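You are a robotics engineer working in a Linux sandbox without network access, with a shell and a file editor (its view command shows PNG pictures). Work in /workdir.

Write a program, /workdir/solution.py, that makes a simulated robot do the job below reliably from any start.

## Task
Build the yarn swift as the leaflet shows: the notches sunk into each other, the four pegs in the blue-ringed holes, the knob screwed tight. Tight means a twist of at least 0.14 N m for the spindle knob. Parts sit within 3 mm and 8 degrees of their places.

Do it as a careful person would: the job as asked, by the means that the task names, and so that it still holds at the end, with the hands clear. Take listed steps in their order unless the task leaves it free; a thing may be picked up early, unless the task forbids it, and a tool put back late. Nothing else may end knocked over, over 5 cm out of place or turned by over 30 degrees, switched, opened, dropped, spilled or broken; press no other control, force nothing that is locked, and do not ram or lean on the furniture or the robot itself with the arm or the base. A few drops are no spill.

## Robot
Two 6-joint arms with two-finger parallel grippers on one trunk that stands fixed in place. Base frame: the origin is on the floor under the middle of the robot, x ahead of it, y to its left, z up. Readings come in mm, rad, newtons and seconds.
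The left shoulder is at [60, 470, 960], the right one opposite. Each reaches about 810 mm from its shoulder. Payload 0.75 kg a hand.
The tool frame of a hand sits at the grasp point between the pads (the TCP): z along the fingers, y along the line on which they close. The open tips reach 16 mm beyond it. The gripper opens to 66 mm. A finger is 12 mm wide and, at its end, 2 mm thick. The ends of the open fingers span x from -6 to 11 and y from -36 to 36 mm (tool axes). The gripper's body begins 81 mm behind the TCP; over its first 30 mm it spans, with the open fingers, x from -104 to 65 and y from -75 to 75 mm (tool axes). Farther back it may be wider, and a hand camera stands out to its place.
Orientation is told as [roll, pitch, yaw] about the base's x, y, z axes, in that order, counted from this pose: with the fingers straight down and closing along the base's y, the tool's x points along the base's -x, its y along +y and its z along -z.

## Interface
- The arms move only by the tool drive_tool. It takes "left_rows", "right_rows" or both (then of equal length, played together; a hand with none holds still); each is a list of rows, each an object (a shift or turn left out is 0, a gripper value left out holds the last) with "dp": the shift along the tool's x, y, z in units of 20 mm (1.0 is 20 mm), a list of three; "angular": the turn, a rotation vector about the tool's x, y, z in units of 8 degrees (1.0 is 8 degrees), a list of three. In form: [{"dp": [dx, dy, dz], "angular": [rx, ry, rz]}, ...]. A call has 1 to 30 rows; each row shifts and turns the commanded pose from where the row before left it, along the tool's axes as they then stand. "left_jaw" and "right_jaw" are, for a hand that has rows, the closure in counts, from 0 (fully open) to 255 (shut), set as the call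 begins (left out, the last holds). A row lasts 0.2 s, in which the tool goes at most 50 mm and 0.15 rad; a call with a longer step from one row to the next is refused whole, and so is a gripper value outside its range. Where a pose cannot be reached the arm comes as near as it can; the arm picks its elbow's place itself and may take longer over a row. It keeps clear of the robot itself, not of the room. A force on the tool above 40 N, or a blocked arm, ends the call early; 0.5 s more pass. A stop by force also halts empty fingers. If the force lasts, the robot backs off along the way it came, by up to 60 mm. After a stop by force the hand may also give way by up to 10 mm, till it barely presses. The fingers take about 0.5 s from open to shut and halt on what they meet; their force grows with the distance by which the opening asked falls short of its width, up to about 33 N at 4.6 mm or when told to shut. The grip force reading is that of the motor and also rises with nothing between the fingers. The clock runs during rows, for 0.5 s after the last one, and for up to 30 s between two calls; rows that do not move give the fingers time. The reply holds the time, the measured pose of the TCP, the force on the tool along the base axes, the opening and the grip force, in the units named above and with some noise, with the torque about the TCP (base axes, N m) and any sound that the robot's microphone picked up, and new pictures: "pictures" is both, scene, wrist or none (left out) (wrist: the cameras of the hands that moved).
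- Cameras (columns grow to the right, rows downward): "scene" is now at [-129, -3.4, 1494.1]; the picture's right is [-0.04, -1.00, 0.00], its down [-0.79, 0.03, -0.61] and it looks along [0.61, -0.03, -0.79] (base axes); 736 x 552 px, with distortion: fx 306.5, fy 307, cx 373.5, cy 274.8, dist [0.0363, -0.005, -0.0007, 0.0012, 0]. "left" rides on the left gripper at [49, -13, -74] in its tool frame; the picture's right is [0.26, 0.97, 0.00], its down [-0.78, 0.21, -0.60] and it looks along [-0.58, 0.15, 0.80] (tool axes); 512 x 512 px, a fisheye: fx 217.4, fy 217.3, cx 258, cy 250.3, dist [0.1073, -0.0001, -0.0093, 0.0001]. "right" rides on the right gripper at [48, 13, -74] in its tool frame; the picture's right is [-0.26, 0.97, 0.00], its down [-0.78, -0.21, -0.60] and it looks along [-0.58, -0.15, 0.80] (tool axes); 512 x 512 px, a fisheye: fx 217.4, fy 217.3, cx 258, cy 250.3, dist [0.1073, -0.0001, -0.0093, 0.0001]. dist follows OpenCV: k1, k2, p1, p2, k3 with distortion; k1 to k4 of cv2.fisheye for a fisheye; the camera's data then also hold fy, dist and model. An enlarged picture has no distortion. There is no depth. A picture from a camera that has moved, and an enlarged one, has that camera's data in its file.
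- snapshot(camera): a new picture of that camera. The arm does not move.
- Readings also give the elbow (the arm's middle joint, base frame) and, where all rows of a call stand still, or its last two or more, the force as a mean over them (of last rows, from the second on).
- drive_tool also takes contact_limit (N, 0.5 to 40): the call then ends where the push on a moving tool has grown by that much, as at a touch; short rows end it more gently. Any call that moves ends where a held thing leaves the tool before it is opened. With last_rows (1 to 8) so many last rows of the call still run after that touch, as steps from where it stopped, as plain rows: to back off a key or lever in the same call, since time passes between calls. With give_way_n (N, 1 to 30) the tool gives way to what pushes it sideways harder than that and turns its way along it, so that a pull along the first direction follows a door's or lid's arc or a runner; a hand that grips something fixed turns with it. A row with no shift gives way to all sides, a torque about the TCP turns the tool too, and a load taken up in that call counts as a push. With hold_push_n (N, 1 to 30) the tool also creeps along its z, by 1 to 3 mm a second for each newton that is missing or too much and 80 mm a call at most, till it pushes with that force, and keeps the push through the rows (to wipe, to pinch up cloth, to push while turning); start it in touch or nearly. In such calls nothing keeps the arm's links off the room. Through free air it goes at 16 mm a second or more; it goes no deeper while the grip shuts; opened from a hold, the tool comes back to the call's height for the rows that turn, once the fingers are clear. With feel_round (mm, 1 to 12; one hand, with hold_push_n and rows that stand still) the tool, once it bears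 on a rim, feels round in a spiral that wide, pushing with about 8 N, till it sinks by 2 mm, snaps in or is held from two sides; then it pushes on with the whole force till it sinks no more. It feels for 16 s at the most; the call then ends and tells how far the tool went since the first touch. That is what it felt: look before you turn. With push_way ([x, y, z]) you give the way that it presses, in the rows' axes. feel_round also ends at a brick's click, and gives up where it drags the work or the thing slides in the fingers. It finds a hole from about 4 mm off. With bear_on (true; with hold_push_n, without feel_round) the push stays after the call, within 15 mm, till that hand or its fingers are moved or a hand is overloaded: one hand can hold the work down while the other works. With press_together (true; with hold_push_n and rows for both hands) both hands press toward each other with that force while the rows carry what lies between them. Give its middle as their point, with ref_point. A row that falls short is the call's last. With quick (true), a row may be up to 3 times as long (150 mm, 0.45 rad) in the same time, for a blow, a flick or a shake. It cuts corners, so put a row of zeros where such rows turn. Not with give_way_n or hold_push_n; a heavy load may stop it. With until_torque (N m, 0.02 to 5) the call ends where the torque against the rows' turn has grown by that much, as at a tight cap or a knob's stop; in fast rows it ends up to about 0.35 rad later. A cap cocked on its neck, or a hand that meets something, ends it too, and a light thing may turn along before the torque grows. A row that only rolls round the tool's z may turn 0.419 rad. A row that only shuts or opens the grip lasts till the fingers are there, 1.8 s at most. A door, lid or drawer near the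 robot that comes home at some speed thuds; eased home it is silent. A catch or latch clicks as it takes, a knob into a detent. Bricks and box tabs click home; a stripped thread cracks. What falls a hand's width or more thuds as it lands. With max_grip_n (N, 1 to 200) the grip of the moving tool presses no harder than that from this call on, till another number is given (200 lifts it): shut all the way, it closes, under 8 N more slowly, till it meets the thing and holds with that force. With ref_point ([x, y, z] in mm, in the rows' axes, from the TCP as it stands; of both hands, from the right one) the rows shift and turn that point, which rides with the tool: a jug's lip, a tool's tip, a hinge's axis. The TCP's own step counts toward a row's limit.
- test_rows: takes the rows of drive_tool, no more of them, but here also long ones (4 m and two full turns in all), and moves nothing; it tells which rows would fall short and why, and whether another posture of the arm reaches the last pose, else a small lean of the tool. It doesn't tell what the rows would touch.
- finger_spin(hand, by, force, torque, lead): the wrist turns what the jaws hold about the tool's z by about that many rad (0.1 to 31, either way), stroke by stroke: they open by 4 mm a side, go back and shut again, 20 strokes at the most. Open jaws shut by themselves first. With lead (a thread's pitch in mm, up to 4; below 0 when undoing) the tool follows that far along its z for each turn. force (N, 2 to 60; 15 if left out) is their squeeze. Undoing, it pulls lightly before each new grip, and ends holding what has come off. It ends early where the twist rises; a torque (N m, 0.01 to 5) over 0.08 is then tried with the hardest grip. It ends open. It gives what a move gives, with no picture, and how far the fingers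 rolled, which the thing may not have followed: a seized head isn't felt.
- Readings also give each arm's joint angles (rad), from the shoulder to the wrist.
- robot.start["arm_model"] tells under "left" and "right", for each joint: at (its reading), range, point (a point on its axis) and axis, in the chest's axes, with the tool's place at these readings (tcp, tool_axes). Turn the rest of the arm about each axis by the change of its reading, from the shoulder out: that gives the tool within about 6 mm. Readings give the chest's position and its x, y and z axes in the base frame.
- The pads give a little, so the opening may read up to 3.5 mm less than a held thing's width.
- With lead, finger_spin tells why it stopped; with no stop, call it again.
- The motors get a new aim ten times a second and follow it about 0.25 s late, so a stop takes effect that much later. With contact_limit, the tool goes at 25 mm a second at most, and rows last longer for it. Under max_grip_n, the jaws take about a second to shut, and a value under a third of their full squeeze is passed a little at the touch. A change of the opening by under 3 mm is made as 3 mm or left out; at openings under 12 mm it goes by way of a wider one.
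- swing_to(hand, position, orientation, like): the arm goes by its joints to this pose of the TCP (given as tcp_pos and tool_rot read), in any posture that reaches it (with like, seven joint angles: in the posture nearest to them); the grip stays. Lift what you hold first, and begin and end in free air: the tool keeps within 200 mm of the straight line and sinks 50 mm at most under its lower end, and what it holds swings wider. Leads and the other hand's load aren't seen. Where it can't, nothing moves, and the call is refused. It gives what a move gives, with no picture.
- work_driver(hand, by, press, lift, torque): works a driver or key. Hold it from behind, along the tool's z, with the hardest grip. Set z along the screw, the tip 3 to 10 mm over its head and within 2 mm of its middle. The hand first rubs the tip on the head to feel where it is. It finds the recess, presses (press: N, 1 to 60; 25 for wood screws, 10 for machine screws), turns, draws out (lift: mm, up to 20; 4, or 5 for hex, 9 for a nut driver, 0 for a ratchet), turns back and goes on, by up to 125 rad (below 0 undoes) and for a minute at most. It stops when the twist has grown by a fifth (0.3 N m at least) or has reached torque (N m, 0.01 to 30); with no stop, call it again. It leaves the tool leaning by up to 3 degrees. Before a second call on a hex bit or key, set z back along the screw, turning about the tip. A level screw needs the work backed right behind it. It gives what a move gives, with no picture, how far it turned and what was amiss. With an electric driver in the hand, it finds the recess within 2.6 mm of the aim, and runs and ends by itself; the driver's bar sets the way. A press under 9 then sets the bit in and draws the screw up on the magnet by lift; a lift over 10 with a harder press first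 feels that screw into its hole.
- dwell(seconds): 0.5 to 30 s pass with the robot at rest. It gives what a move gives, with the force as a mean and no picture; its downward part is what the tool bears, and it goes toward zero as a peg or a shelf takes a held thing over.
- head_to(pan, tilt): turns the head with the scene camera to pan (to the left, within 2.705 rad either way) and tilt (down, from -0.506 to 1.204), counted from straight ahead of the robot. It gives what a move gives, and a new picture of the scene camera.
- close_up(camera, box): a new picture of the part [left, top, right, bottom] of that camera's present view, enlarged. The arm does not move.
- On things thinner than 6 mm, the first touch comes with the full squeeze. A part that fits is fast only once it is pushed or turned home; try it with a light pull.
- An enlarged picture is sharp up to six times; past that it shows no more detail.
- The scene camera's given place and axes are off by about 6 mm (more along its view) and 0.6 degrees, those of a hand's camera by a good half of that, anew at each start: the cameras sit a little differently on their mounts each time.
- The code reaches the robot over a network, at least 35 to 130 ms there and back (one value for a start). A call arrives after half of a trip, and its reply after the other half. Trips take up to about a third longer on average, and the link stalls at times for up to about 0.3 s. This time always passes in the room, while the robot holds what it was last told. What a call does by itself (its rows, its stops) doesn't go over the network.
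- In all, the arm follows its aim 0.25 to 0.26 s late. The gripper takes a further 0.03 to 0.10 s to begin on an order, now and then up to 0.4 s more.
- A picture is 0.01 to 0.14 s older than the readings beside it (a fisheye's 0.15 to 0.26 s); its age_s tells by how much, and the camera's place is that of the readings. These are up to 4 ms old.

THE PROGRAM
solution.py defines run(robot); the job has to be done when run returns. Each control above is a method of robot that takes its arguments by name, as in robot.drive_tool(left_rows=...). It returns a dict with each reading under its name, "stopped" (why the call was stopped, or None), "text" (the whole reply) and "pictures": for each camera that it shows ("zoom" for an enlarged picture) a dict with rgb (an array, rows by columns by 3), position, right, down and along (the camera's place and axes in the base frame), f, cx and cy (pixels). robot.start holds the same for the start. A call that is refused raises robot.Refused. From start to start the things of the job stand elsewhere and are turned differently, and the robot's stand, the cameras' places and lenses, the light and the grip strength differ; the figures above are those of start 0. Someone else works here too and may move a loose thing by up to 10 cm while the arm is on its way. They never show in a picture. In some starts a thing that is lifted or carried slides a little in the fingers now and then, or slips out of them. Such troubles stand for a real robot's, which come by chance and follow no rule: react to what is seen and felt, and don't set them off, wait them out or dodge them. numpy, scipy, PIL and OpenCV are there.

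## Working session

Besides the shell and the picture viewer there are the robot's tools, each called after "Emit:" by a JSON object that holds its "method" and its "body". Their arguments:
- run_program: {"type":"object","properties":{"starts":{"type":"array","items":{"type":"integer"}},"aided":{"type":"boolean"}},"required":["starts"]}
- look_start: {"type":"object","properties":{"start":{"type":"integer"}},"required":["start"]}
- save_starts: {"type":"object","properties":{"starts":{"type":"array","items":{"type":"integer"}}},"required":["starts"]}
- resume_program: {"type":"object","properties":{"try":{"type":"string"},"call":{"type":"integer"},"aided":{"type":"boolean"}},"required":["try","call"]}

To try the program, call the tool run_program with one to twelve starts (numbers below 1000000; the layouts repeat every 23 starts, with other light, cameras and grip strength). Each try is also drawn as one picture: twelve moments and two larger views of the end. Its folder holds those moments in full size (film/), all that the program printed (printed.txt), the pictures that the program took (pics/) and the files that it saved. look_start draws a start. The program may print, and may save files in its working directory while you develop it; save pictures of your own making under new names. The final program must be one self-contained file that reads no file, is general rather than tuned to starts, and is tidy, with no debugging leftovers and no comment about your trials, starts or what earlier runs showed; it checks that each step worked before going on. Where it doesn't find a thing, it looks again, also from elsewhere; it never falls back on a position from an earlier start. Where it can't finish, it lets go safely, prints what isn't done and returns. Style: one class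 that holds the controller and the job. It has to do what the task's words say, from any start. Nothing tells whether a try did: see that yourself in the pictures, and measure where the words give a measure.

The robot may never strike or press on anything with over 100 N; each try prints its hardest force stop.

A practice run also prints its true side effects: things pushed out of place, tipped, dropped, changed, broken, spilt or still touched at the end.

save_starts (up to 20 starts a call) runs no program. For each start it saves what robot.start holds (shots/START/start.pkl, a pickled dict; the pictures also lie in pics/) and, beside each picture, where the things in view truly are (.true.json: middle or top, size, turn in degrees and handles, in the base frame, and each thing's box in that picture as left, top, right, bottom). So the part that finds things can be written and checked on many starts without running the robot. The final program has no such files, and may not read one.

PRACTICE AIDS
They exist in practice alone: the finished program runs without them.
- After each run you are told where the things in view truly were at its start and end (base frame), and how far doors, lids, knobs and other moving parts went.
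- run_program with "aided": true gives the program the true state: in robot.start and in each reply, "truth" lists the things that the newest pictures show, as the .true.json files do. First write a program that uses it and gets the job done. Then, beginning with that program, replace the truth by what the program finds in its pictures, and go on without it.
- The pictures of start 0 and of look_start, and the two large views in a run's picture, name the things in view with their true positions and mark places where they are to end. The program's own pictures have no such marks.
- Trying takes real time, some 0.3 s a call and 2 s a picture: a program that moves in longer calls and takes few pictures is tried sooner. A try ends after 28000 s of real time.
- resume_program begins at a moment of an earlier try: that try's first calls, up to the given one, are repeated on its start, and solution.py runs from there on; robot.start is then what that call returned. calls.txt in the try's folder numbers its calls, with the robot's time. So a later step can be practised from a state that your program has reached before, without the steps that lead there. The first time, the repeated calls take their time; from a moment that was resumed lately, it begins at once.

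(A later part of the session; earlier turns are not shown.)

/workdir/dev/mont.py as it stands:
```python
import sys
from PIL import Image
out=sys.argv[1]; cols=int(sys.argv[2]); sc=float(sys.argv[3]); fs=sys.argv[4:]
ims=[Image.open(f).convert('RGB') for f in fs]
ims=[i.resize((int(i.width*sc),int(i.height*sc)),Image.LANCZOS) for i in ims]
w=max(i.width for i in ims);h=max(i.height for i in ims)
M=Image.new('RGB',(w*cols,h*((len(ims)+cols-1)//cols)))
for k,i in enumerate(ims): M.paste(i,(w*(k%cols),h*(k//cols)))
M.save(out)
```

View /tmp/m.jpg

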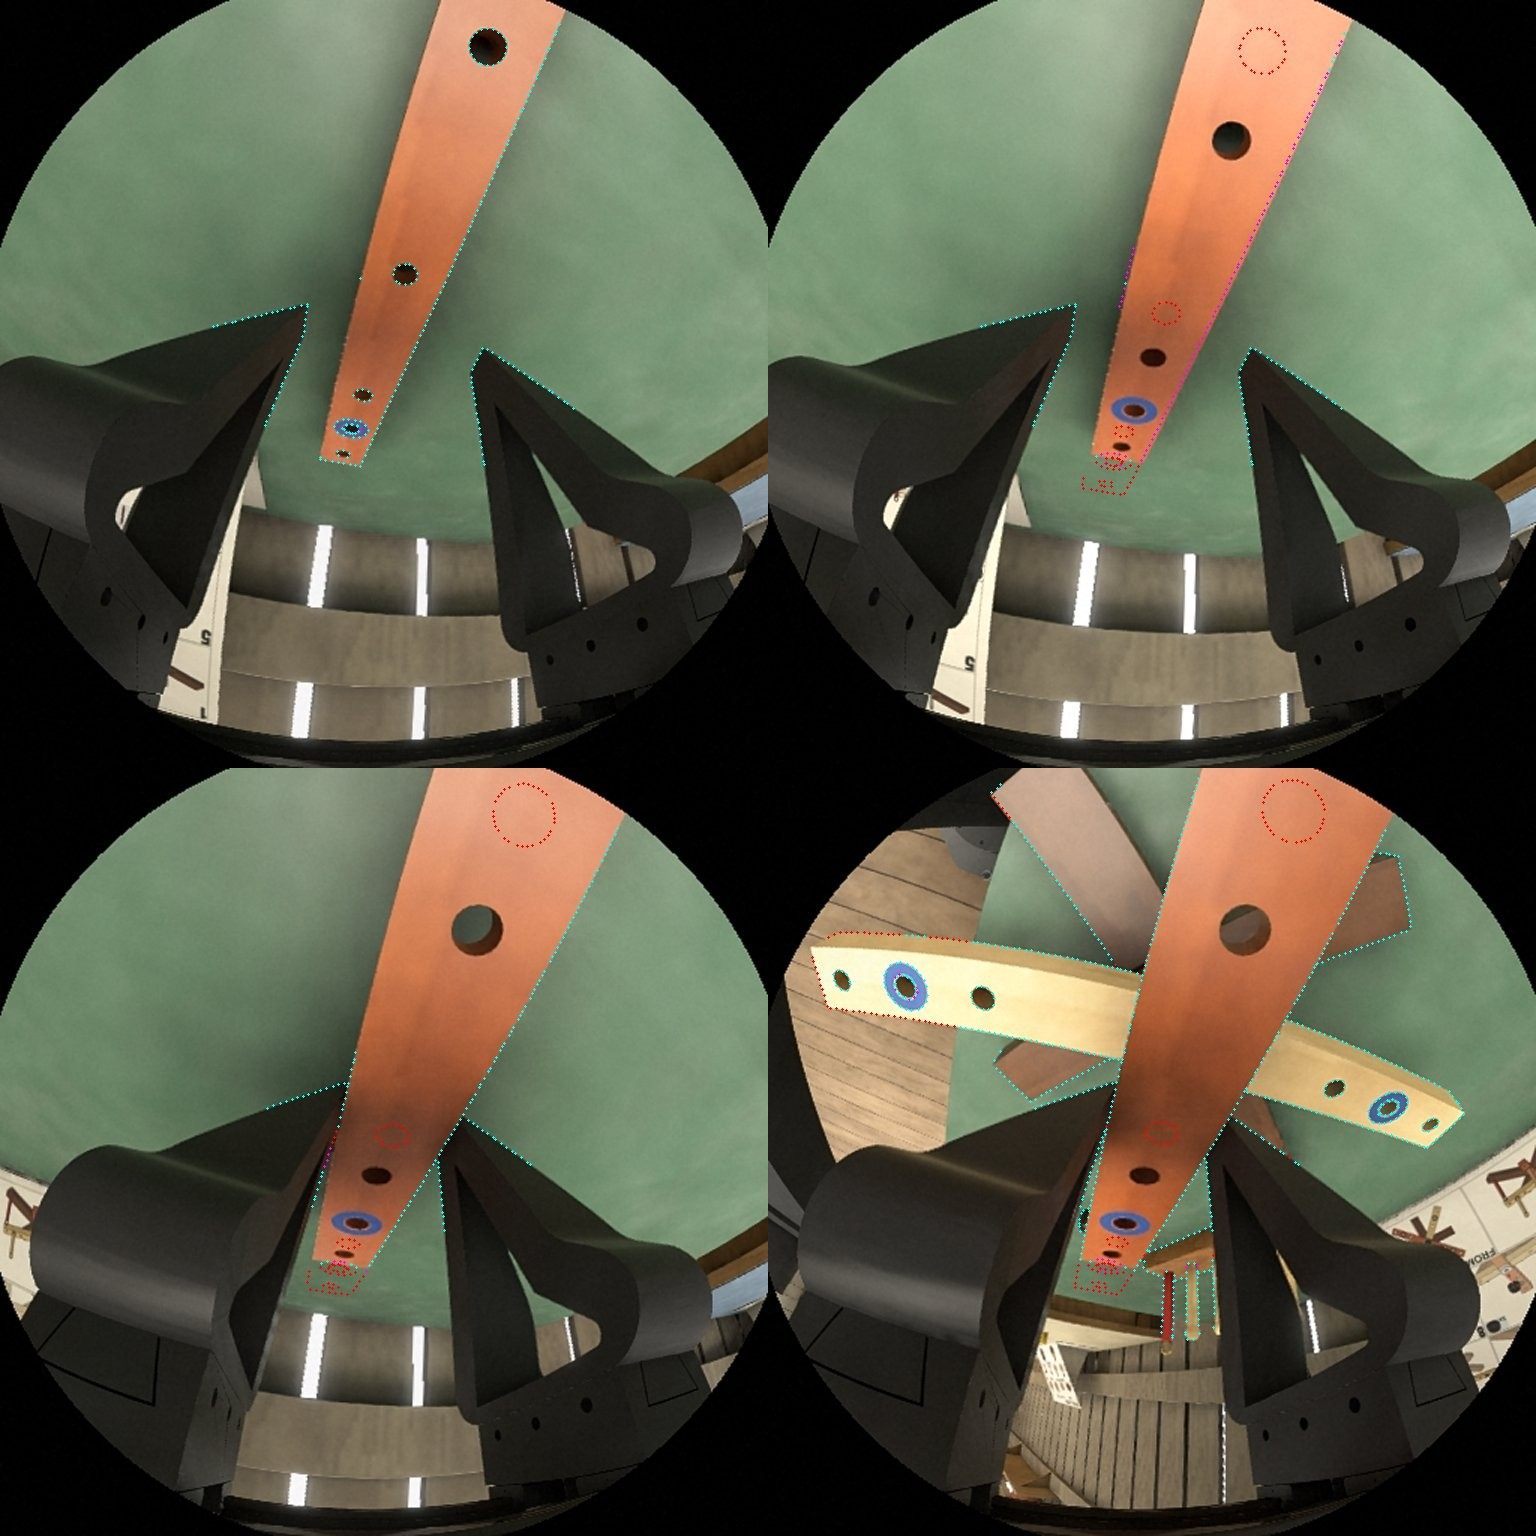

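```bash
cd /workdir; cat src/e_job.py
```

```text
# ---------------------------------------------------------------- the job

MEETING = (380, 0, 1030)
STROKE = 1.5 * np.pi
SNUG, TIGHT = 0.1, 0.24
PATIENCE = 8

# Where to aim, try after try, when a part catches: x and y at a hole, the yaw in degrees at a notch.
PROBES = [(0, 0, 0), (0, 0, 0), (1.5, 0, 0.8), (-1.5, 0, -0.8), (0, 1.5, 0), (0, -1.5, 1.5), (0, 0, -1.5),
          (2, 2, 0.5), (-2, -2, -0.5), (-2, 2, 2.2), (2, -2, -2.2), (0, 0, 0)]

# From where the left hand looks over the table: x, y, heading and lean in degrees. The right hand mirrors it.
VIEWPOINTS = [(430, 330, -20, 0), (400, 140, -100, 0), (480, 250, -20, 25), (400, 430, 70, 0)]
CORNER_VIEWPOINTS = [(330, 40, -175, 10), (330, 330, -160, 10), (560, 420, 0, 25), (500, 90, -40, 25)]


def lookout(arm, x, y, heading, lean):
    sign = SIDES[arm.side]
    return tool_pose((x, sign * y, 940), sign * heading * DEG, lean * DEG)


class Setback(Exception):
    """A step has not worked; it may be tried again after a new look at the table."""


class SwiftBuilder:
    """Keeps a model of the table true to the pictures, and moves the arms to build the swift."""

    def __init__(self, robot):
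        self.robot = robot
        self.troubles = (Setback, robot.Refused, ValueError)
        self.arms = [make_arm(robot.start, side) for side in SIDES]
        self.parts = kit()
        self.foot, self.block = self.parts['long foot'], self.parts['block']
        self.missing, self.unsure, self.done, self.homes = set(self.parts), set(), set(), {}
        self.setbacks = dict.fromkeys(STEPS, 0)
        self.head = frame('head')
        self.stand = frame('stand', [box('unknown', -300, 182, -640, 640, 780, 837)])
        self.leaflet = frame('leaflet', [box('unknown', 0, 200, -205, 205, 0, 60),
                                         box('unknown', 15, 190, -205, 205, 60, 140),
                                         box('unknown', 40, 160, -205, 205, 140, 270)])
        self.leaflet.pose = flat(2000, 0, TABLE)
        self.table = self.site = None
        self.note(robot.start)

    # ------------------------------------------------------------ moving

    def note(self, reply):
        for arm in self.arms:
            arm.joints, arm.gap = solve(arm, read_pose(reply, arm.side)), reply[arm.side + '_finger_gap']
            arm.hand.pose = true_pose(arm, arm.joints)
            swing, lift, bend = arm.joints[:3]
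            arm.forearm.pose = flat(*chain(arm, arm.joints)[2][2], swing) @ rigid(turn=(0, lift + bend, 0))
            for blade, sign in zip(arm.fingers, (1, -1)):
                blade.pose = rigid((0, sign * arm.gap / 2, 0))
        return reply

    def lead(self, arm, commands, gap=None, **options):
        """Sends the arm through these joint commands. Tells whether it was stopped."""
        poses = [chain(arm, arm.command)[0]]
        for command in commands:
            only_rolls = np.abs(command - arm.command)[:5].max() < 1e-9
            poses += between(poses[-1], chain(arm, command)[0], 45, 0.4 if only_rolls else 0.14)
            arm.command = command
        rows = rows_through(poses) + [{}] * (2 if gap is None else 4)
        if gap is not None:
            options[arm.side + '_jaw'] = int(np.clip((FULL_GAP - gap) * 255 / FULL_GAP, 0, 255))
            arm.shut = gap == 0
        for first in range(0, len(rows), 30):
            reply = self.note(self.robot.drive_tool(**{arm.side + '_rows': rows[first:first + 30]}, **options))
            fell_short = 'out of reach' in reply['text']
            if reply['stopped'] or fell_short:
                self.anchor(arm)
                break
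        if arm.held and arm.gap < arm.held_gap - 5:
            part, arm.held = arm.held, None
            part.parent, part.pose = arm.source
            self.missing.add(part.name)
            raise Setback(f'the {part.name} has slipped out of the fingers')
        if fell_short:
            raise Setback(f'the {arm.side} hand has fallen short of its aim')
        return bool(reply['stopped'])

    def anchor(self, arm):
        """Tells the arm by numbers to stay where it is, so that all later rows start from a known command."""
        arm.command = command_for(arm, arm.joints, 0)
        pose = chain(arm, arm.command)[0]
        angles = Rotation.from_matrix(pose[:3, :3] @ TOOL_DOWN).as_euler('xyz')
        self.note(self.robot.swing_to(hand=arm.side, position=pose[:3, 3].tolist(), orientation=angles.tolist()))
        arm.lag_doubt[:, 0, 0] += 0.005 ** 2

    def drive(self, arm, path, gap=None, free=True):
        """Leads the arm through these joint readings, allowing for its droop and its joints' friction."""
        before, last, way, commands = arm.joints, arm.joints, np.zeros(6), []
        for joints in path:
            moves = np.abs(joints - last) > 0.001
            way, last = np.where(moves, np.sign(joints - last), way), np.where(moves, joints, last)
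            commands.append(command_for(arm, joints, way))
        if self.lead(arm, commands, gap):
            raise Setback(f'the {arm.side} hand was stopped on its way')
        if free:
            learn_lags(arm, before, way)

    def move(self, arm, goal, step=15.0, free=True):
        """A straight move of the tool to a true pose; free tells that it is not meant to touch anything."""
        self.drive(arm, [readings_for(arm, pose) for pose in between(arm.hand.pose, goal, step)], free=free)

    def rise(self, arm, height, **options):
        self.move(arm, moved(arm.hand.pose, height * UP), **options)

    def settle(self, arm, goal, point=PINCH, tolerance=1.3):
        """Repeats a move till this point of the tool is where the goal puts it."""
        for _ in range(3):
            miss = (carry(arm.hand.pose, point) - carry(goal, point)) * (1, 1, 0.5)
            if np.linalg.norm(miss) < tolerance and np.linalg.norm(turn_of(inverse(goal) @ arm.hand.pose)) < 0.02:
                break
            self.move(arm, goal)

    def set_gap(self, arm, gap):
        self.lead(arm, [], gap)

    def things(self, *but):
        """The parts whose places are known, without these and what they carry."""
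        but += tuple(self.parts[name] for name in self.missing)
        return [part for part in self.parts.values() if not any(carries(node, part) for node in but)]

    def holder(self, part):
        return next((arm for arm in self.arms if arm.held is part), None)

    def is_holding(self):
        return any(arm.held for arm in self.arms)

    def other(self, arm):
        return self.arms[arm is self.arms[0]]

    def clearance(self, arm, poses, gap):
        """How much room the whole arm and what it holds have at each of these tool poses."""
        balls = finger_balls(gap)
        if arm.held:
            balls = np.vstack([balls, spread_balls(arm.held.pose[None], part_balls(arm.held))[0]])
        balls = np.hstack([spread_balls(poses, balls), arm_balls(arm, poses)])
        distance = room(balls, self.things(arm.hand) + [self.stand, self.leaflet])
        return np.minimum(np.minimum(distance, (balls[..., 2] - balls[..., 3]).min(1) - TABLE), self.apart(arm, balls))

    def apart(self, arm, balls):
        """How far each set of balls keeps from the other arm, less a margin."""
        other = self.other(arm)
        pose = other.hand.pose[None]
        least = np.full(balls.shape[:2], np.inf)
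        for *centre, radius in np.hstack([arm_balls(other, pose), spread_balls(pose, finger_balls(other.gap))])[0]:
            least = np.minimum(least, np.linalg.norm(balls[..., :3] - centre, axis=2) - balls[..., 3] - radius)
        return least.min(1) - 10

    def travel(self, arm, goal, gap=None):
        """Takes the tool to a pose in free air, by the lowest way that keeps clear of everything."""
        start, widest, best = arm.hand.pose, max(arm.gap, gap or 0), (-np.inf, None)
        low = min(start[2, 3], goal[2, 3])
        for height in low + np.array([0, 25, 50, 75, 100, 130, 160, 200, 250, 300]):
            raised = [moved(pose, max(height - pose[2, 3], 0) * UP) for pose in (start, goal)]
            ends = [np.clip(readings_for(arm, pose), arm.lowest, arm.highest) for pose in raised]
            path = [readings_for(arm, pose) for pose in between(start, raised[0], 20)]
            path += list(np.linspace(*ends, int(np.max(np.abs(ends[1] - ends[0]) / JOINT_PACE)) + 2))
            path += [readings_for(arm, pose) for pose in between(raised[1], goal, 20)]
            path = np.clip(path, arm.lowest, arm.highest)
            poses = np.array([true_pose(arm, joints) for joints in path])
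            distance = self.clearance(arm, poses, widest)
            away = [np.linalg.norm(poses[:, :2, 3] - end[:2, 3], axis=1) + 150 * np.abs(path - joints)[:, 3:].max(1)
                    for end, joints in zip((start, goal), ends)]
            wanted = np.minimum(np.minimum(distance[0] + 0.4 * away[0], distance[-1] + 0.4 * away[1]) - 4, 20)
            spare = np.min(distance - wanted)
            best = max(best, (spare, path), key=lambda option: option[0])
            if spare >= 0:
                break
        if best[0] < -12 or np.linalg.norm(poses[-1, :3, 3] - goal[:3, 3]) > 20:
            raise Setback(f'there is no free way for the {arm.side} hand')
        self.drive(arm, best[1], gap)

    def way_out(self, pose, gap, part=None):
        """The way, per mm of height, by which the fingers leave a pose, with a part if given: straight up unless
        the stand or the swift overhangs them."""
        balls = spread_balls(pose[None], finger_balls(gap))[0]
        balls = np.vstack([balls, balls_of(part)[0]]) if part else balls
        above = [self.stand] + [body for body in self.things() if body.name in ('lower arm', 'upper arm') and body.name in self.done]

        def clear(way):
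            shifts = np.array([rigid(min(height, 20) * (way - UP) + height * UP) for height in range(20, 130, 10)])
            return room(spread_balls(shifts, balls), above, 14).min()

        ways = [UP + slant * unit(pose[:3, 0] * (1, 1, 0)) for slant in (0, 0.6, -0.6, 1.2, -1.2, 2, -2)]
        return max(ways, key=lambda way: clear(way) - 4 * np.linalg.norm(way))

    def park(self, arm):
        goal = tool_pose((230, SIDES[arm.side] * 660, 1000), SIDES[arm.side] * 45 * DEG)
        if np.linalg.norm(arm.hand.pose[:3, 3] - goal[:3, 3]) > 40 and not arm.held:
            self.travel(arm, goal)

    # ------------------------------------------------------------ seeing

    def scenery(self):
        hands = [node for arm in self.arms for node in arm.fingers + [arm.hand, arm.forearm]]
        return self.things() + [self.stand, self.leaflet] + hands

    def play(self, part):
        """How far a part may have gone since it was last seen, as a covariance in its own axes."""
        if self.holder(part):
            return doubt_of(2, 2, 0.04, 0.04 if is_bar(part) else 0.001)
        if part.parent is None:
            return sliding(part, 2)
        return doubt_of(0.3, 0.2, 0.005, {'lower arm': 0.05, 'upper arm': 0.01, 'short foot': 0.01}.get(part.name, 0))

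    def scene_picture(self):
        for arm in self.arms:
            self.park(arm)
        wide = self.note(self.robot.head_to(pan=0, tilt=0.9))['pictures']['scene']
        tiles = []
        for span in ((-780, -230), (-270, 270), (230, 780)):
            corners = [(x, y, z) for x, z in ((210, TABLE), (780, TABLE + 60)) for y in span]
            pixels = project(wide, carry(inverse(given_pose(wide)), corners))[0]
            edges = np.clip(np.r_[pixels.min(0), pixels.max(0)], 0, wide['rgb'].shape[1::-1] * 2)
            tiles.append(self.robot.close_up(camera='scene', box=edges.round().tolist())['pictures']['zoom'])
        if self.table is None:
            self.head.pose = given_pose(wide)
        return develop(stitch(tiles), self.head)

    def snapshot(self, arm):
        return develop(self.robot.snapshot(camera=arm.side)['pictures'][arm.side], arm.camera)

    def find_table(self, picture):
        """Finds the table's outline, in the scene camera's axes, and the place of the leaflet."""
        look, seen, green = plan_view(picture, TABLE)
        corners = cv2.convexHull(GRID[largest(green)][:, :2].astype(np.float32))[:, 0]
        self.table = carry(inverse(self.head.pose), np.column_stack([corners, np.full(len(corners), TABLE)]))
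        paper = seen & ~green & (likeness(look, 'nylon') > 0.3) & self.on_table(GRID) & (GRID[..., 0] > 450)
        paper = largest(cv2.morphologyEx(paper.astype(np.uint8), cv2.MORPH_OPEN, np.ones((5, 5))))
        columns = np.flatnonzero(paper.any(0))
        if len(columns) * CELL < 200:
            return
        front = GRID[paper.argmax(0)[columns], columns]
        lines = [(slope, np.median(front[:, 0] - slope * front[:, 1])) for slope in np.arange(-0.7, 0.7, 0.01)]
        slope, x = min(lines, key=lambda line: np.minimum(np.abs(front[:, 0] - np.polyval(line, front[:, 1])), 10).sum())
        y = np.mean(np.percentile(front[np.abs(front[:, 0] - x - slope * front[:, 1]) < 8, 1], (0, 100)))
        self.leaflet.pose = flat(x + slope * y, y, TABLE, -np.arctan(slope))

    def on_table(self, points, margin=0.0):
        eye, rays = self.head.pose[:3, 3], self.table @ self.head.pose[:3, :3].T
        corners = (eye + rays * (TABLE - eye[2]) / rays[:, 2:])[:, :2]
        inward = unit(np.roll(corners, -1, 0) - corners)[:, ::-1] * (-1, 1)
        return (np.asarray(points)[..., :2] @ inward.T - (inward * corners).sum(1)).min(-1) > margin

    def locate(self, picture, part):
        """Fits a part, with all it carries, to a picture, starting near its place in the model.

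        Returns the share of its borders that were found, and how many were expected."""
        bodies, is_long = self.scenery(), (part.high - part.low).max() > 100
        if self.holder(part):
            slides = spread(rigid(PINCH), (14, 2), 0, (14, 2), 0, (0.4, 0.04), 0)
            poses, doubt = [slide @ rigid(-PINCH) @ part.pose for slide in slides], self.play(part)
        elif part.parent is None:
            level = flat(*part.pose[:3, 3], yaw_of(part.pose) if is_bar(part) else 0)
            slides = spread(level, (45 if is_bar(part) else 9, 3), (9, 3), 0, 0, 0, (0.05, 0.025) if is_long else 0)
            poses, doubt = [slide @ inverse(level) @ part.pose for slide in slides], sliding(part, 6)
        elif part.name == 'lower arm' and part.name in self.done:
            poses, doubt = spread(part.pose, 0, 0, 0, 0, 0, (1.56, 0.02)), self.play(part)
        else:
            lean, lowest = (0.09, 0.03) if is_stick(part) else 0, min(part.pose[2, 3], SEATS[part.name][1][2, 3]) - 2
            poses = spread(part.pose, 0, 0, (21, 1.5), lean, lean, (0.6, 0.03) if is_bar(part) else 0)
            poses = [pose for pose in poses if pose[2, 3] > lowest]
            doubt = doubt_of(1, 3, 0.03, 0.03 * is_bar(part))
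        starts, fits = [part.pose] if carries(self.foot, part.parent) else [], []
        search(picture, bodies, part, poses)
        for part.pose in starts + [part.pose]:
            tally = fit([picture], bodies, [(part, doubt)], (6, 3, 2))[0]
            count, found = sum(tally[body.name] for body in self.things() if carries(part, body))
            fits.append((found / max(count, 40 if is_long and part.parent is None else 15), count, part.pose))
        share, count, part.pose = max(fits, key=lambda option: option[0])
        return share, count

    def places_for(self, picture, part):
        """Where a missing part may be, by the picture's colours: (score, parent, pose)."""
        places = [(0.7, part.parent, part.pose)] if part.pose[2, 3] or part.parent else []
        if part.name == self.next_step() and part.name in SEATS:
            places.append((0.7, self.parts[SEATS[part.name][0]], SEATS[part.name][1]))
        eye = world(picture['camera'])[:3, 3]
        for rest, (length, width, height) in rests_of(part)[:None if self.done else 1]:
            look, seen, _ = plan_view(picture, TABLE + height / 2)
            chance = likeness(look, list(LOOKS)[part.solids[0].material]) * seen
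            chance *= picture['camera'] is not self.head or self.on_table(GRID, -10)
            cells = chance > 0.1
            chance[cells] *= trace(self.scenery(), eye, unit(GRID[cells] + (TABLE + height / 2) * UP - eye))[2] < 0
            count = 2 if part is self.foot or is_stick(part) else 12 if tilt_of(rest) > 1 and not is_bar(part) else 1
            yaws = np.arange(count) * 2 * np.pi / count
            for score, place in patches(chance, length, width, 5 if self.done and tilt_of(rest) < 1 else 3):
                for level in (place @ flat(0, 0, TABLE, yaw) for yaw in yaws):
                    places.append((score, None, level @ rest))
                    raised = perch(level, length, eye, self.things())
                    if raised[2, 3] > TABLE + 4 and tilt_of(raised) < 0.45:
                        places.append((score - 0.05, None, raised @ rest))
        return places

    def seek(self, picture):
        """Looks for the missing parts all over a picture."""
        for name in [name for name in SEEK_ORDER if name in self.missing]:
            part = self.parts[name]
            if part.parent is not None and part.parent.name in self.missing or self.block.name in self.missing and is_stick(part):
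                continue
            best = (0.0, part.parent, part.pose)
            places = self.places_for(picture, part)
            self.missing.remove(name)
            for score, part.parent, part.pose in places:
                match = self.locate(picture, part)[0]
                if match > 0.6 and room(balls_of(part), [self.leaflet])[0] > -12:
                    best = max(best, (match + score - 0.2 * (tilt_of(part.pose) > 1), part.parent, part.pose),
                               key=lambda option: option[0])
            score, part.parent, part.pose = best
            if not score:
                self.missing.add(name)
            elif self.done and is_bar(part) and part.parent is None:
                self.unsure.add(name)
            elif part is self.block and self.parts['post'].parent is None and 'post' in self.missing:
                self.find_sticks(picture)
                return self.seek(picture)

    def find_sticks(self, picture):
        """Finds which holes of the block hold the pegs and the post."""
        holes = [flat(k * BLOCK_PITCH, 0, 8) for k in range(-2, 3)]
        shafts = np.array([carry(self.block.pose @ hole, np.outer(np.arange(30, 90, 5), UP)) for hole in holes])
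        look = looks_of(sample(picture['balanced'], project(picture, carry(inverse(world(picture['camera'])), shafts))[0]))
        red = likeness(look, 'red').mean(1).argmax()
        for stick, hole in zip(filter(is_stick, self.parts.values()), [holes.pop(red)] + holes):
            stick.parent, stick.pose = self.block, hole
            self.missing.discard(stick.name)

    def survey(self):
        """Checks with the scene camera that every part is where the model has it, and looks for those that are not."""
        picture = self.scene_picture()
        if self.table is None:
            self.find_table(picture)
            self.seek(picture)
        if 'lower arm' in self.done and self.foot.name not in self.missing:
            self.follow_turns(picture)
        free = [(part, sliding(part, 8) if part.parent is None else self.play(part)) for part in self.things()]
        priors = [part.pose for part, _ in free]
        tally = fit([picture], self.scenery(), [(self.head, doubt_of(5, 7, 0.01, 0.01))] + free, (6, 3, 2, 2))[0]
        for (part, _), prior in zip(free, priors):
            count, found = tally[part.name]
            if found < 0.55 * count - 4 and not self.holder(part):
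                part.pose = prior
                if part.parent is None or is_stick(part):
                    self.missing.add(part.name)
        self.seek(picture)
        return picture

    def follow_turns(self, picture):
        """Finds how far the feet and the mounted arms have each turned about the spindle."""
        cross, before = self.parts['lower arm'], self.foot.pose
        attach(cross, None)
        search(picture, self.scenery(), self.foot, spread(before, (6, 3), (6, 3), 0, 0, 0, (0.75, 0.025)))
        if self.locate(picture, self.foot)[0] < 0.6 or np.linalg.norm((self.foot.pose - before)[:3, 3]) > 20:
            self.foot.pose = before
        before = flat(*SEATS[cross.name][1][:3, 3], yaw_of(cross.pose) - yaw_of(self.foot.pose))
        cross.parent, cross.pose = self.foot, before
        found = self.locate(picture, cross)[0] > 0.5
        cross.pose = flat(0, 0, before[2, 3], yaw_of(cross.pose)) if found else before

    def look(self, arm, loose=None, picture=None):
        """Fits the hand and the parts to a picture of its camera and learns the arm's errors from it.

        loose is a part that may have moved more than usual. Returns, per part, the share of its borders found."""
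        picture = picture or self.snapshot(arm)
        keep = np.r_[np.ones(24), np.full(6, error_terms(arm, arm.joints)[4])]
        arm.errors, arm.seen_at = arm.errors * keep.reshape(5, 6), arm.joints
        arm.doubt = arm.doubt * np.outer(keep, keep) + np.diag((1.03 - keep ** 2) * (np.arange(30) >= 24)
                                                              * ERROR_SIGMAS.ravel() ** 2)
        arm.hand.pose = expected = true_pose(arm, arm.joints)
        slopes, bodies = error_slopes(arm), self.scenery()
        doubt = slopes @ arm.doubt @ slopes.T
        free = [(arm.hand, doubt)] + [(part, sliding(part, 4.5) if part is loose else self.play(part))
                                      for part in self.things()]
        priors = [arm.hold if node is arm.held else node.pose for node, _ in free]
        if np.trace(doubt[3:, 3:]) > 0.03 ** 2:
            turns = spread(np.eye(4), 0, 0, 0, (0.18, 0.02), (0.18, 0.02), (0.15, 0.03))
            search(picture, bodies, arm.hand, [expected @ arm.camera.pose @ turn @ inverse(arm.camera.pose)
                                               for turn in turns], 4)
        tally, covariance = fit([picture], bodies, free, (14, 7, 3, 2), priors)
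        shares = {name: found / max(count, 10) for name, (count, found) in tally.items()}
        count, found = sum((tally[part.name] for part in self.things(arm.hand)), np.zeros(2))
        agrees = found > 0.5 * count + 10
        for (node, _), prior in zip(free[1:], priors[1:]):
            unseen = shares[node.name] < 0.4 and not any(child.parent is node for child in self.things())
            if unseen or not (agrees or node is arm.held):
                node.pose = prior
        if agrees:
            gain = arm.doubt @ slopes.T @ np.linalg.inv(doubt)
            arm.errors = arm.errors + (gain @ twist_of(inverse(expected) @ arm.hand.pose)).reshape(5, 6)
            arm.doubt = arm.doubt - gain @ (doubt - covariance[:6, :6]) @ gain.T
        arm.hand.pose = true_pose(arm, arm.joints)
        if arm.held:
            self.follow_slide(arm, picture, shares[arm.held.name])
        return shares

    def follow_slide(self, arm, picture, share):
        """Takes the held part's place in the fingers anew if it has slid."""
        part, options = arm.held, [(share - 0.04, arm.held.pose)]
        for sunk in range(-6, 15, 2) if is_stick(part) else ():
            part.pose = arm.hold @ flat(0, 0, -sunk)
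            count, found = fit([picture], self.scenery(), [(part, self.play(part))], (4, 2))[0][part.name]
            swerve = min(np.hypot(*(inverse(arm.hold) @ part.pose)[:2, 3]), 3)
            options.append((found / max(count, 10) - 0.015 * swerve - 0.01 * bool(sunk), part.pose))
        share, fitted = max(options, key=lambda option: option[0])
        part.pose = fitted
        if share < 0.56 and self.locate(picture, part)[0] < max(share + 0.18, 0.5):
            part.pose = fitted
        slide = twist_of(inverse(rigid(PINCH)) @ part.pose @ inverse(arm.hold) @ rigid(PINCH))
        if np.linalg.norm(slide / (2.5, 2.5, 2.5, 0.045, 0.045, 0.045)) > 1:
            arm.hold = part.pose

    def watch(self, arm, part):
        """A look at a part that may have been pushed a little. Returns the picture and the share of its borders found."""
        picture, root = self.snapshot(arm), lineage(part)[-1]
        shares = self.look(arm, root, picture)
        if root is self.foot and 'lower arm' in self.done and min(shares[root.name], shares.get(part.name, 0)) < 0.45:
            self.follow_turns(picture)
            shares = self.look(arm, root, picture)
        return picture, shares.get(part.name, 0)

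    def look_at(self, arm, part):
        """A look that has to show this part."""
        picture, share = self.watch(arm, part)
        if share < 0.45:
            if is_stick(part) and self.locate(picture, part)[0] > 0.6:
                return
            if part.parent is None and part is not self.foot:
                self.missing.add(part.name)
                self.seek(picture)
            raise Setback(f'the {part.name} is not where it was')

    def view_from(self, arm, pose):
        self.park(self.other(arm))
        self.travel(arm, pose, FULL_GAP)
        return self.snapshot(arm)

    def look_for_missing(self):
        """Looks with the hands' cameras for the parts that the scene camera does not find."""
        for arm, viewpoint in itertools.product(self.arms, CORNER_VIEWPOINTS + VIEWPOINTS):
            if self.missing and not self.is_holding():
                picture = self.view_from(arm, lookout(arm, *viewpoint))
                self.look(arm, picture=picture)
                self.seek(picture)

    def inspect(self, bar):
        """Looks closely at a bar that may have fallen, to learn on which side it lies."""
        place, options = bar.pose, []
        across = unit(np.cross(UP, place[:3, 0]))
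        views = np.array([tool_pose(carry(place, bar.top / 2 * UP), heading * DEG, lean * DEG) @ flat(0, 0, -distance)
                          for heading in range(0, 360, 20) for lean in (20, 40) for distance in (100, 170)])
        cost = np.array([self.effort(arm, views, None, FULL_GAP) for arm in self.arms])
        hand, view = np.unravel_index((cost + views[:, 2, 3] / 70 + 2 * np.abs(views[:, :3, 1] @ across)).argmin(), cost.shape)
        arm = self.arms[hand]
        picture = self.view_from(arm, views[view])
        self.missing.add(bar.name)
        self.look(arm, picture=picture)
        self.missing.remove(bar.name)
        for quarters, aside in itertools.product(range(4), (0, -14, 14)):
            pose = place @ rolled(bar, quarters)
            lift = (np.abs(pose[2, 1:3]) - np.abs(place[2, 1:3])) @ (width_of(bar), bar.top) / 2
            if bar is not self.foot or pose[2, 2] > -0.5:
                bar.pose = moved(pose, aside * across + lift * UP)
                share, count = self.locate(picture, bar)
                options.append(((share - 0.7) * count, bar.pose))
        evidence, pose = max(options, key=lambda option: option[0])
        bar.pose = pose if evidence > 0 else place
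        self.unsure.discard(bar.name)

    def calibrate(self, arm):
        """Learns how the camera sits on the hand and how the arm errs."""
        mount = doubt_of(4, 4, 0.005, 0.005)
        for viewpoint in VIEWPOINTS:
            picture, before = self.view_from(arm, lookout(arm, *viewpoint)), arm.camera.pose
            if np.trace(mount) > 9:
                search(picture, arm.fingers, arm.camera,
                       [moved(arm.mount, shift) for shift in itertools.product(np.arange(-12, 13, 1.5), repeat=3)])
            tally, covariance = fit([picture], arm.fingers, [(arm.camera, mount)], (5, 3, 2), [before])
            if tally['finger'][1] > 0.6 * tally['finger'][0]:
                mount = covariance
            else:
                arm.camera.pose = before
            self.look(arm, picture=picture)

    def sits(self, picture, part):
        """Whether a part is seen on its seat; if so the model puts it right there, else where it is seen."""
        seat = part.pose
        share, count = self.locate(picture, part)
        off = inverse(seat) @ part.pose
        height, lean = (1.5, min(2.2 + self.setbacks[part.name] / 2, 6)) if is_peg(part) else (2.8, 6)
        if count < 15 or share > 0.45 and off[2, 3] < height and tilt_of(off) < lean * DEG:
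            part.pose = flat(*seat[:3, 3], yaw_of(part.pose if part.name == 'lower arm' and count >= 15 else seat))
            return True
        if share <= 0.45:
            part.pose = seat
        return False
```

```bash
cd /workdir; python dev/mont.py /tmp/m.jpg 2 1 runs/076_start178/o{389,394,410,419}.jpg
```

```text
(no output)
```

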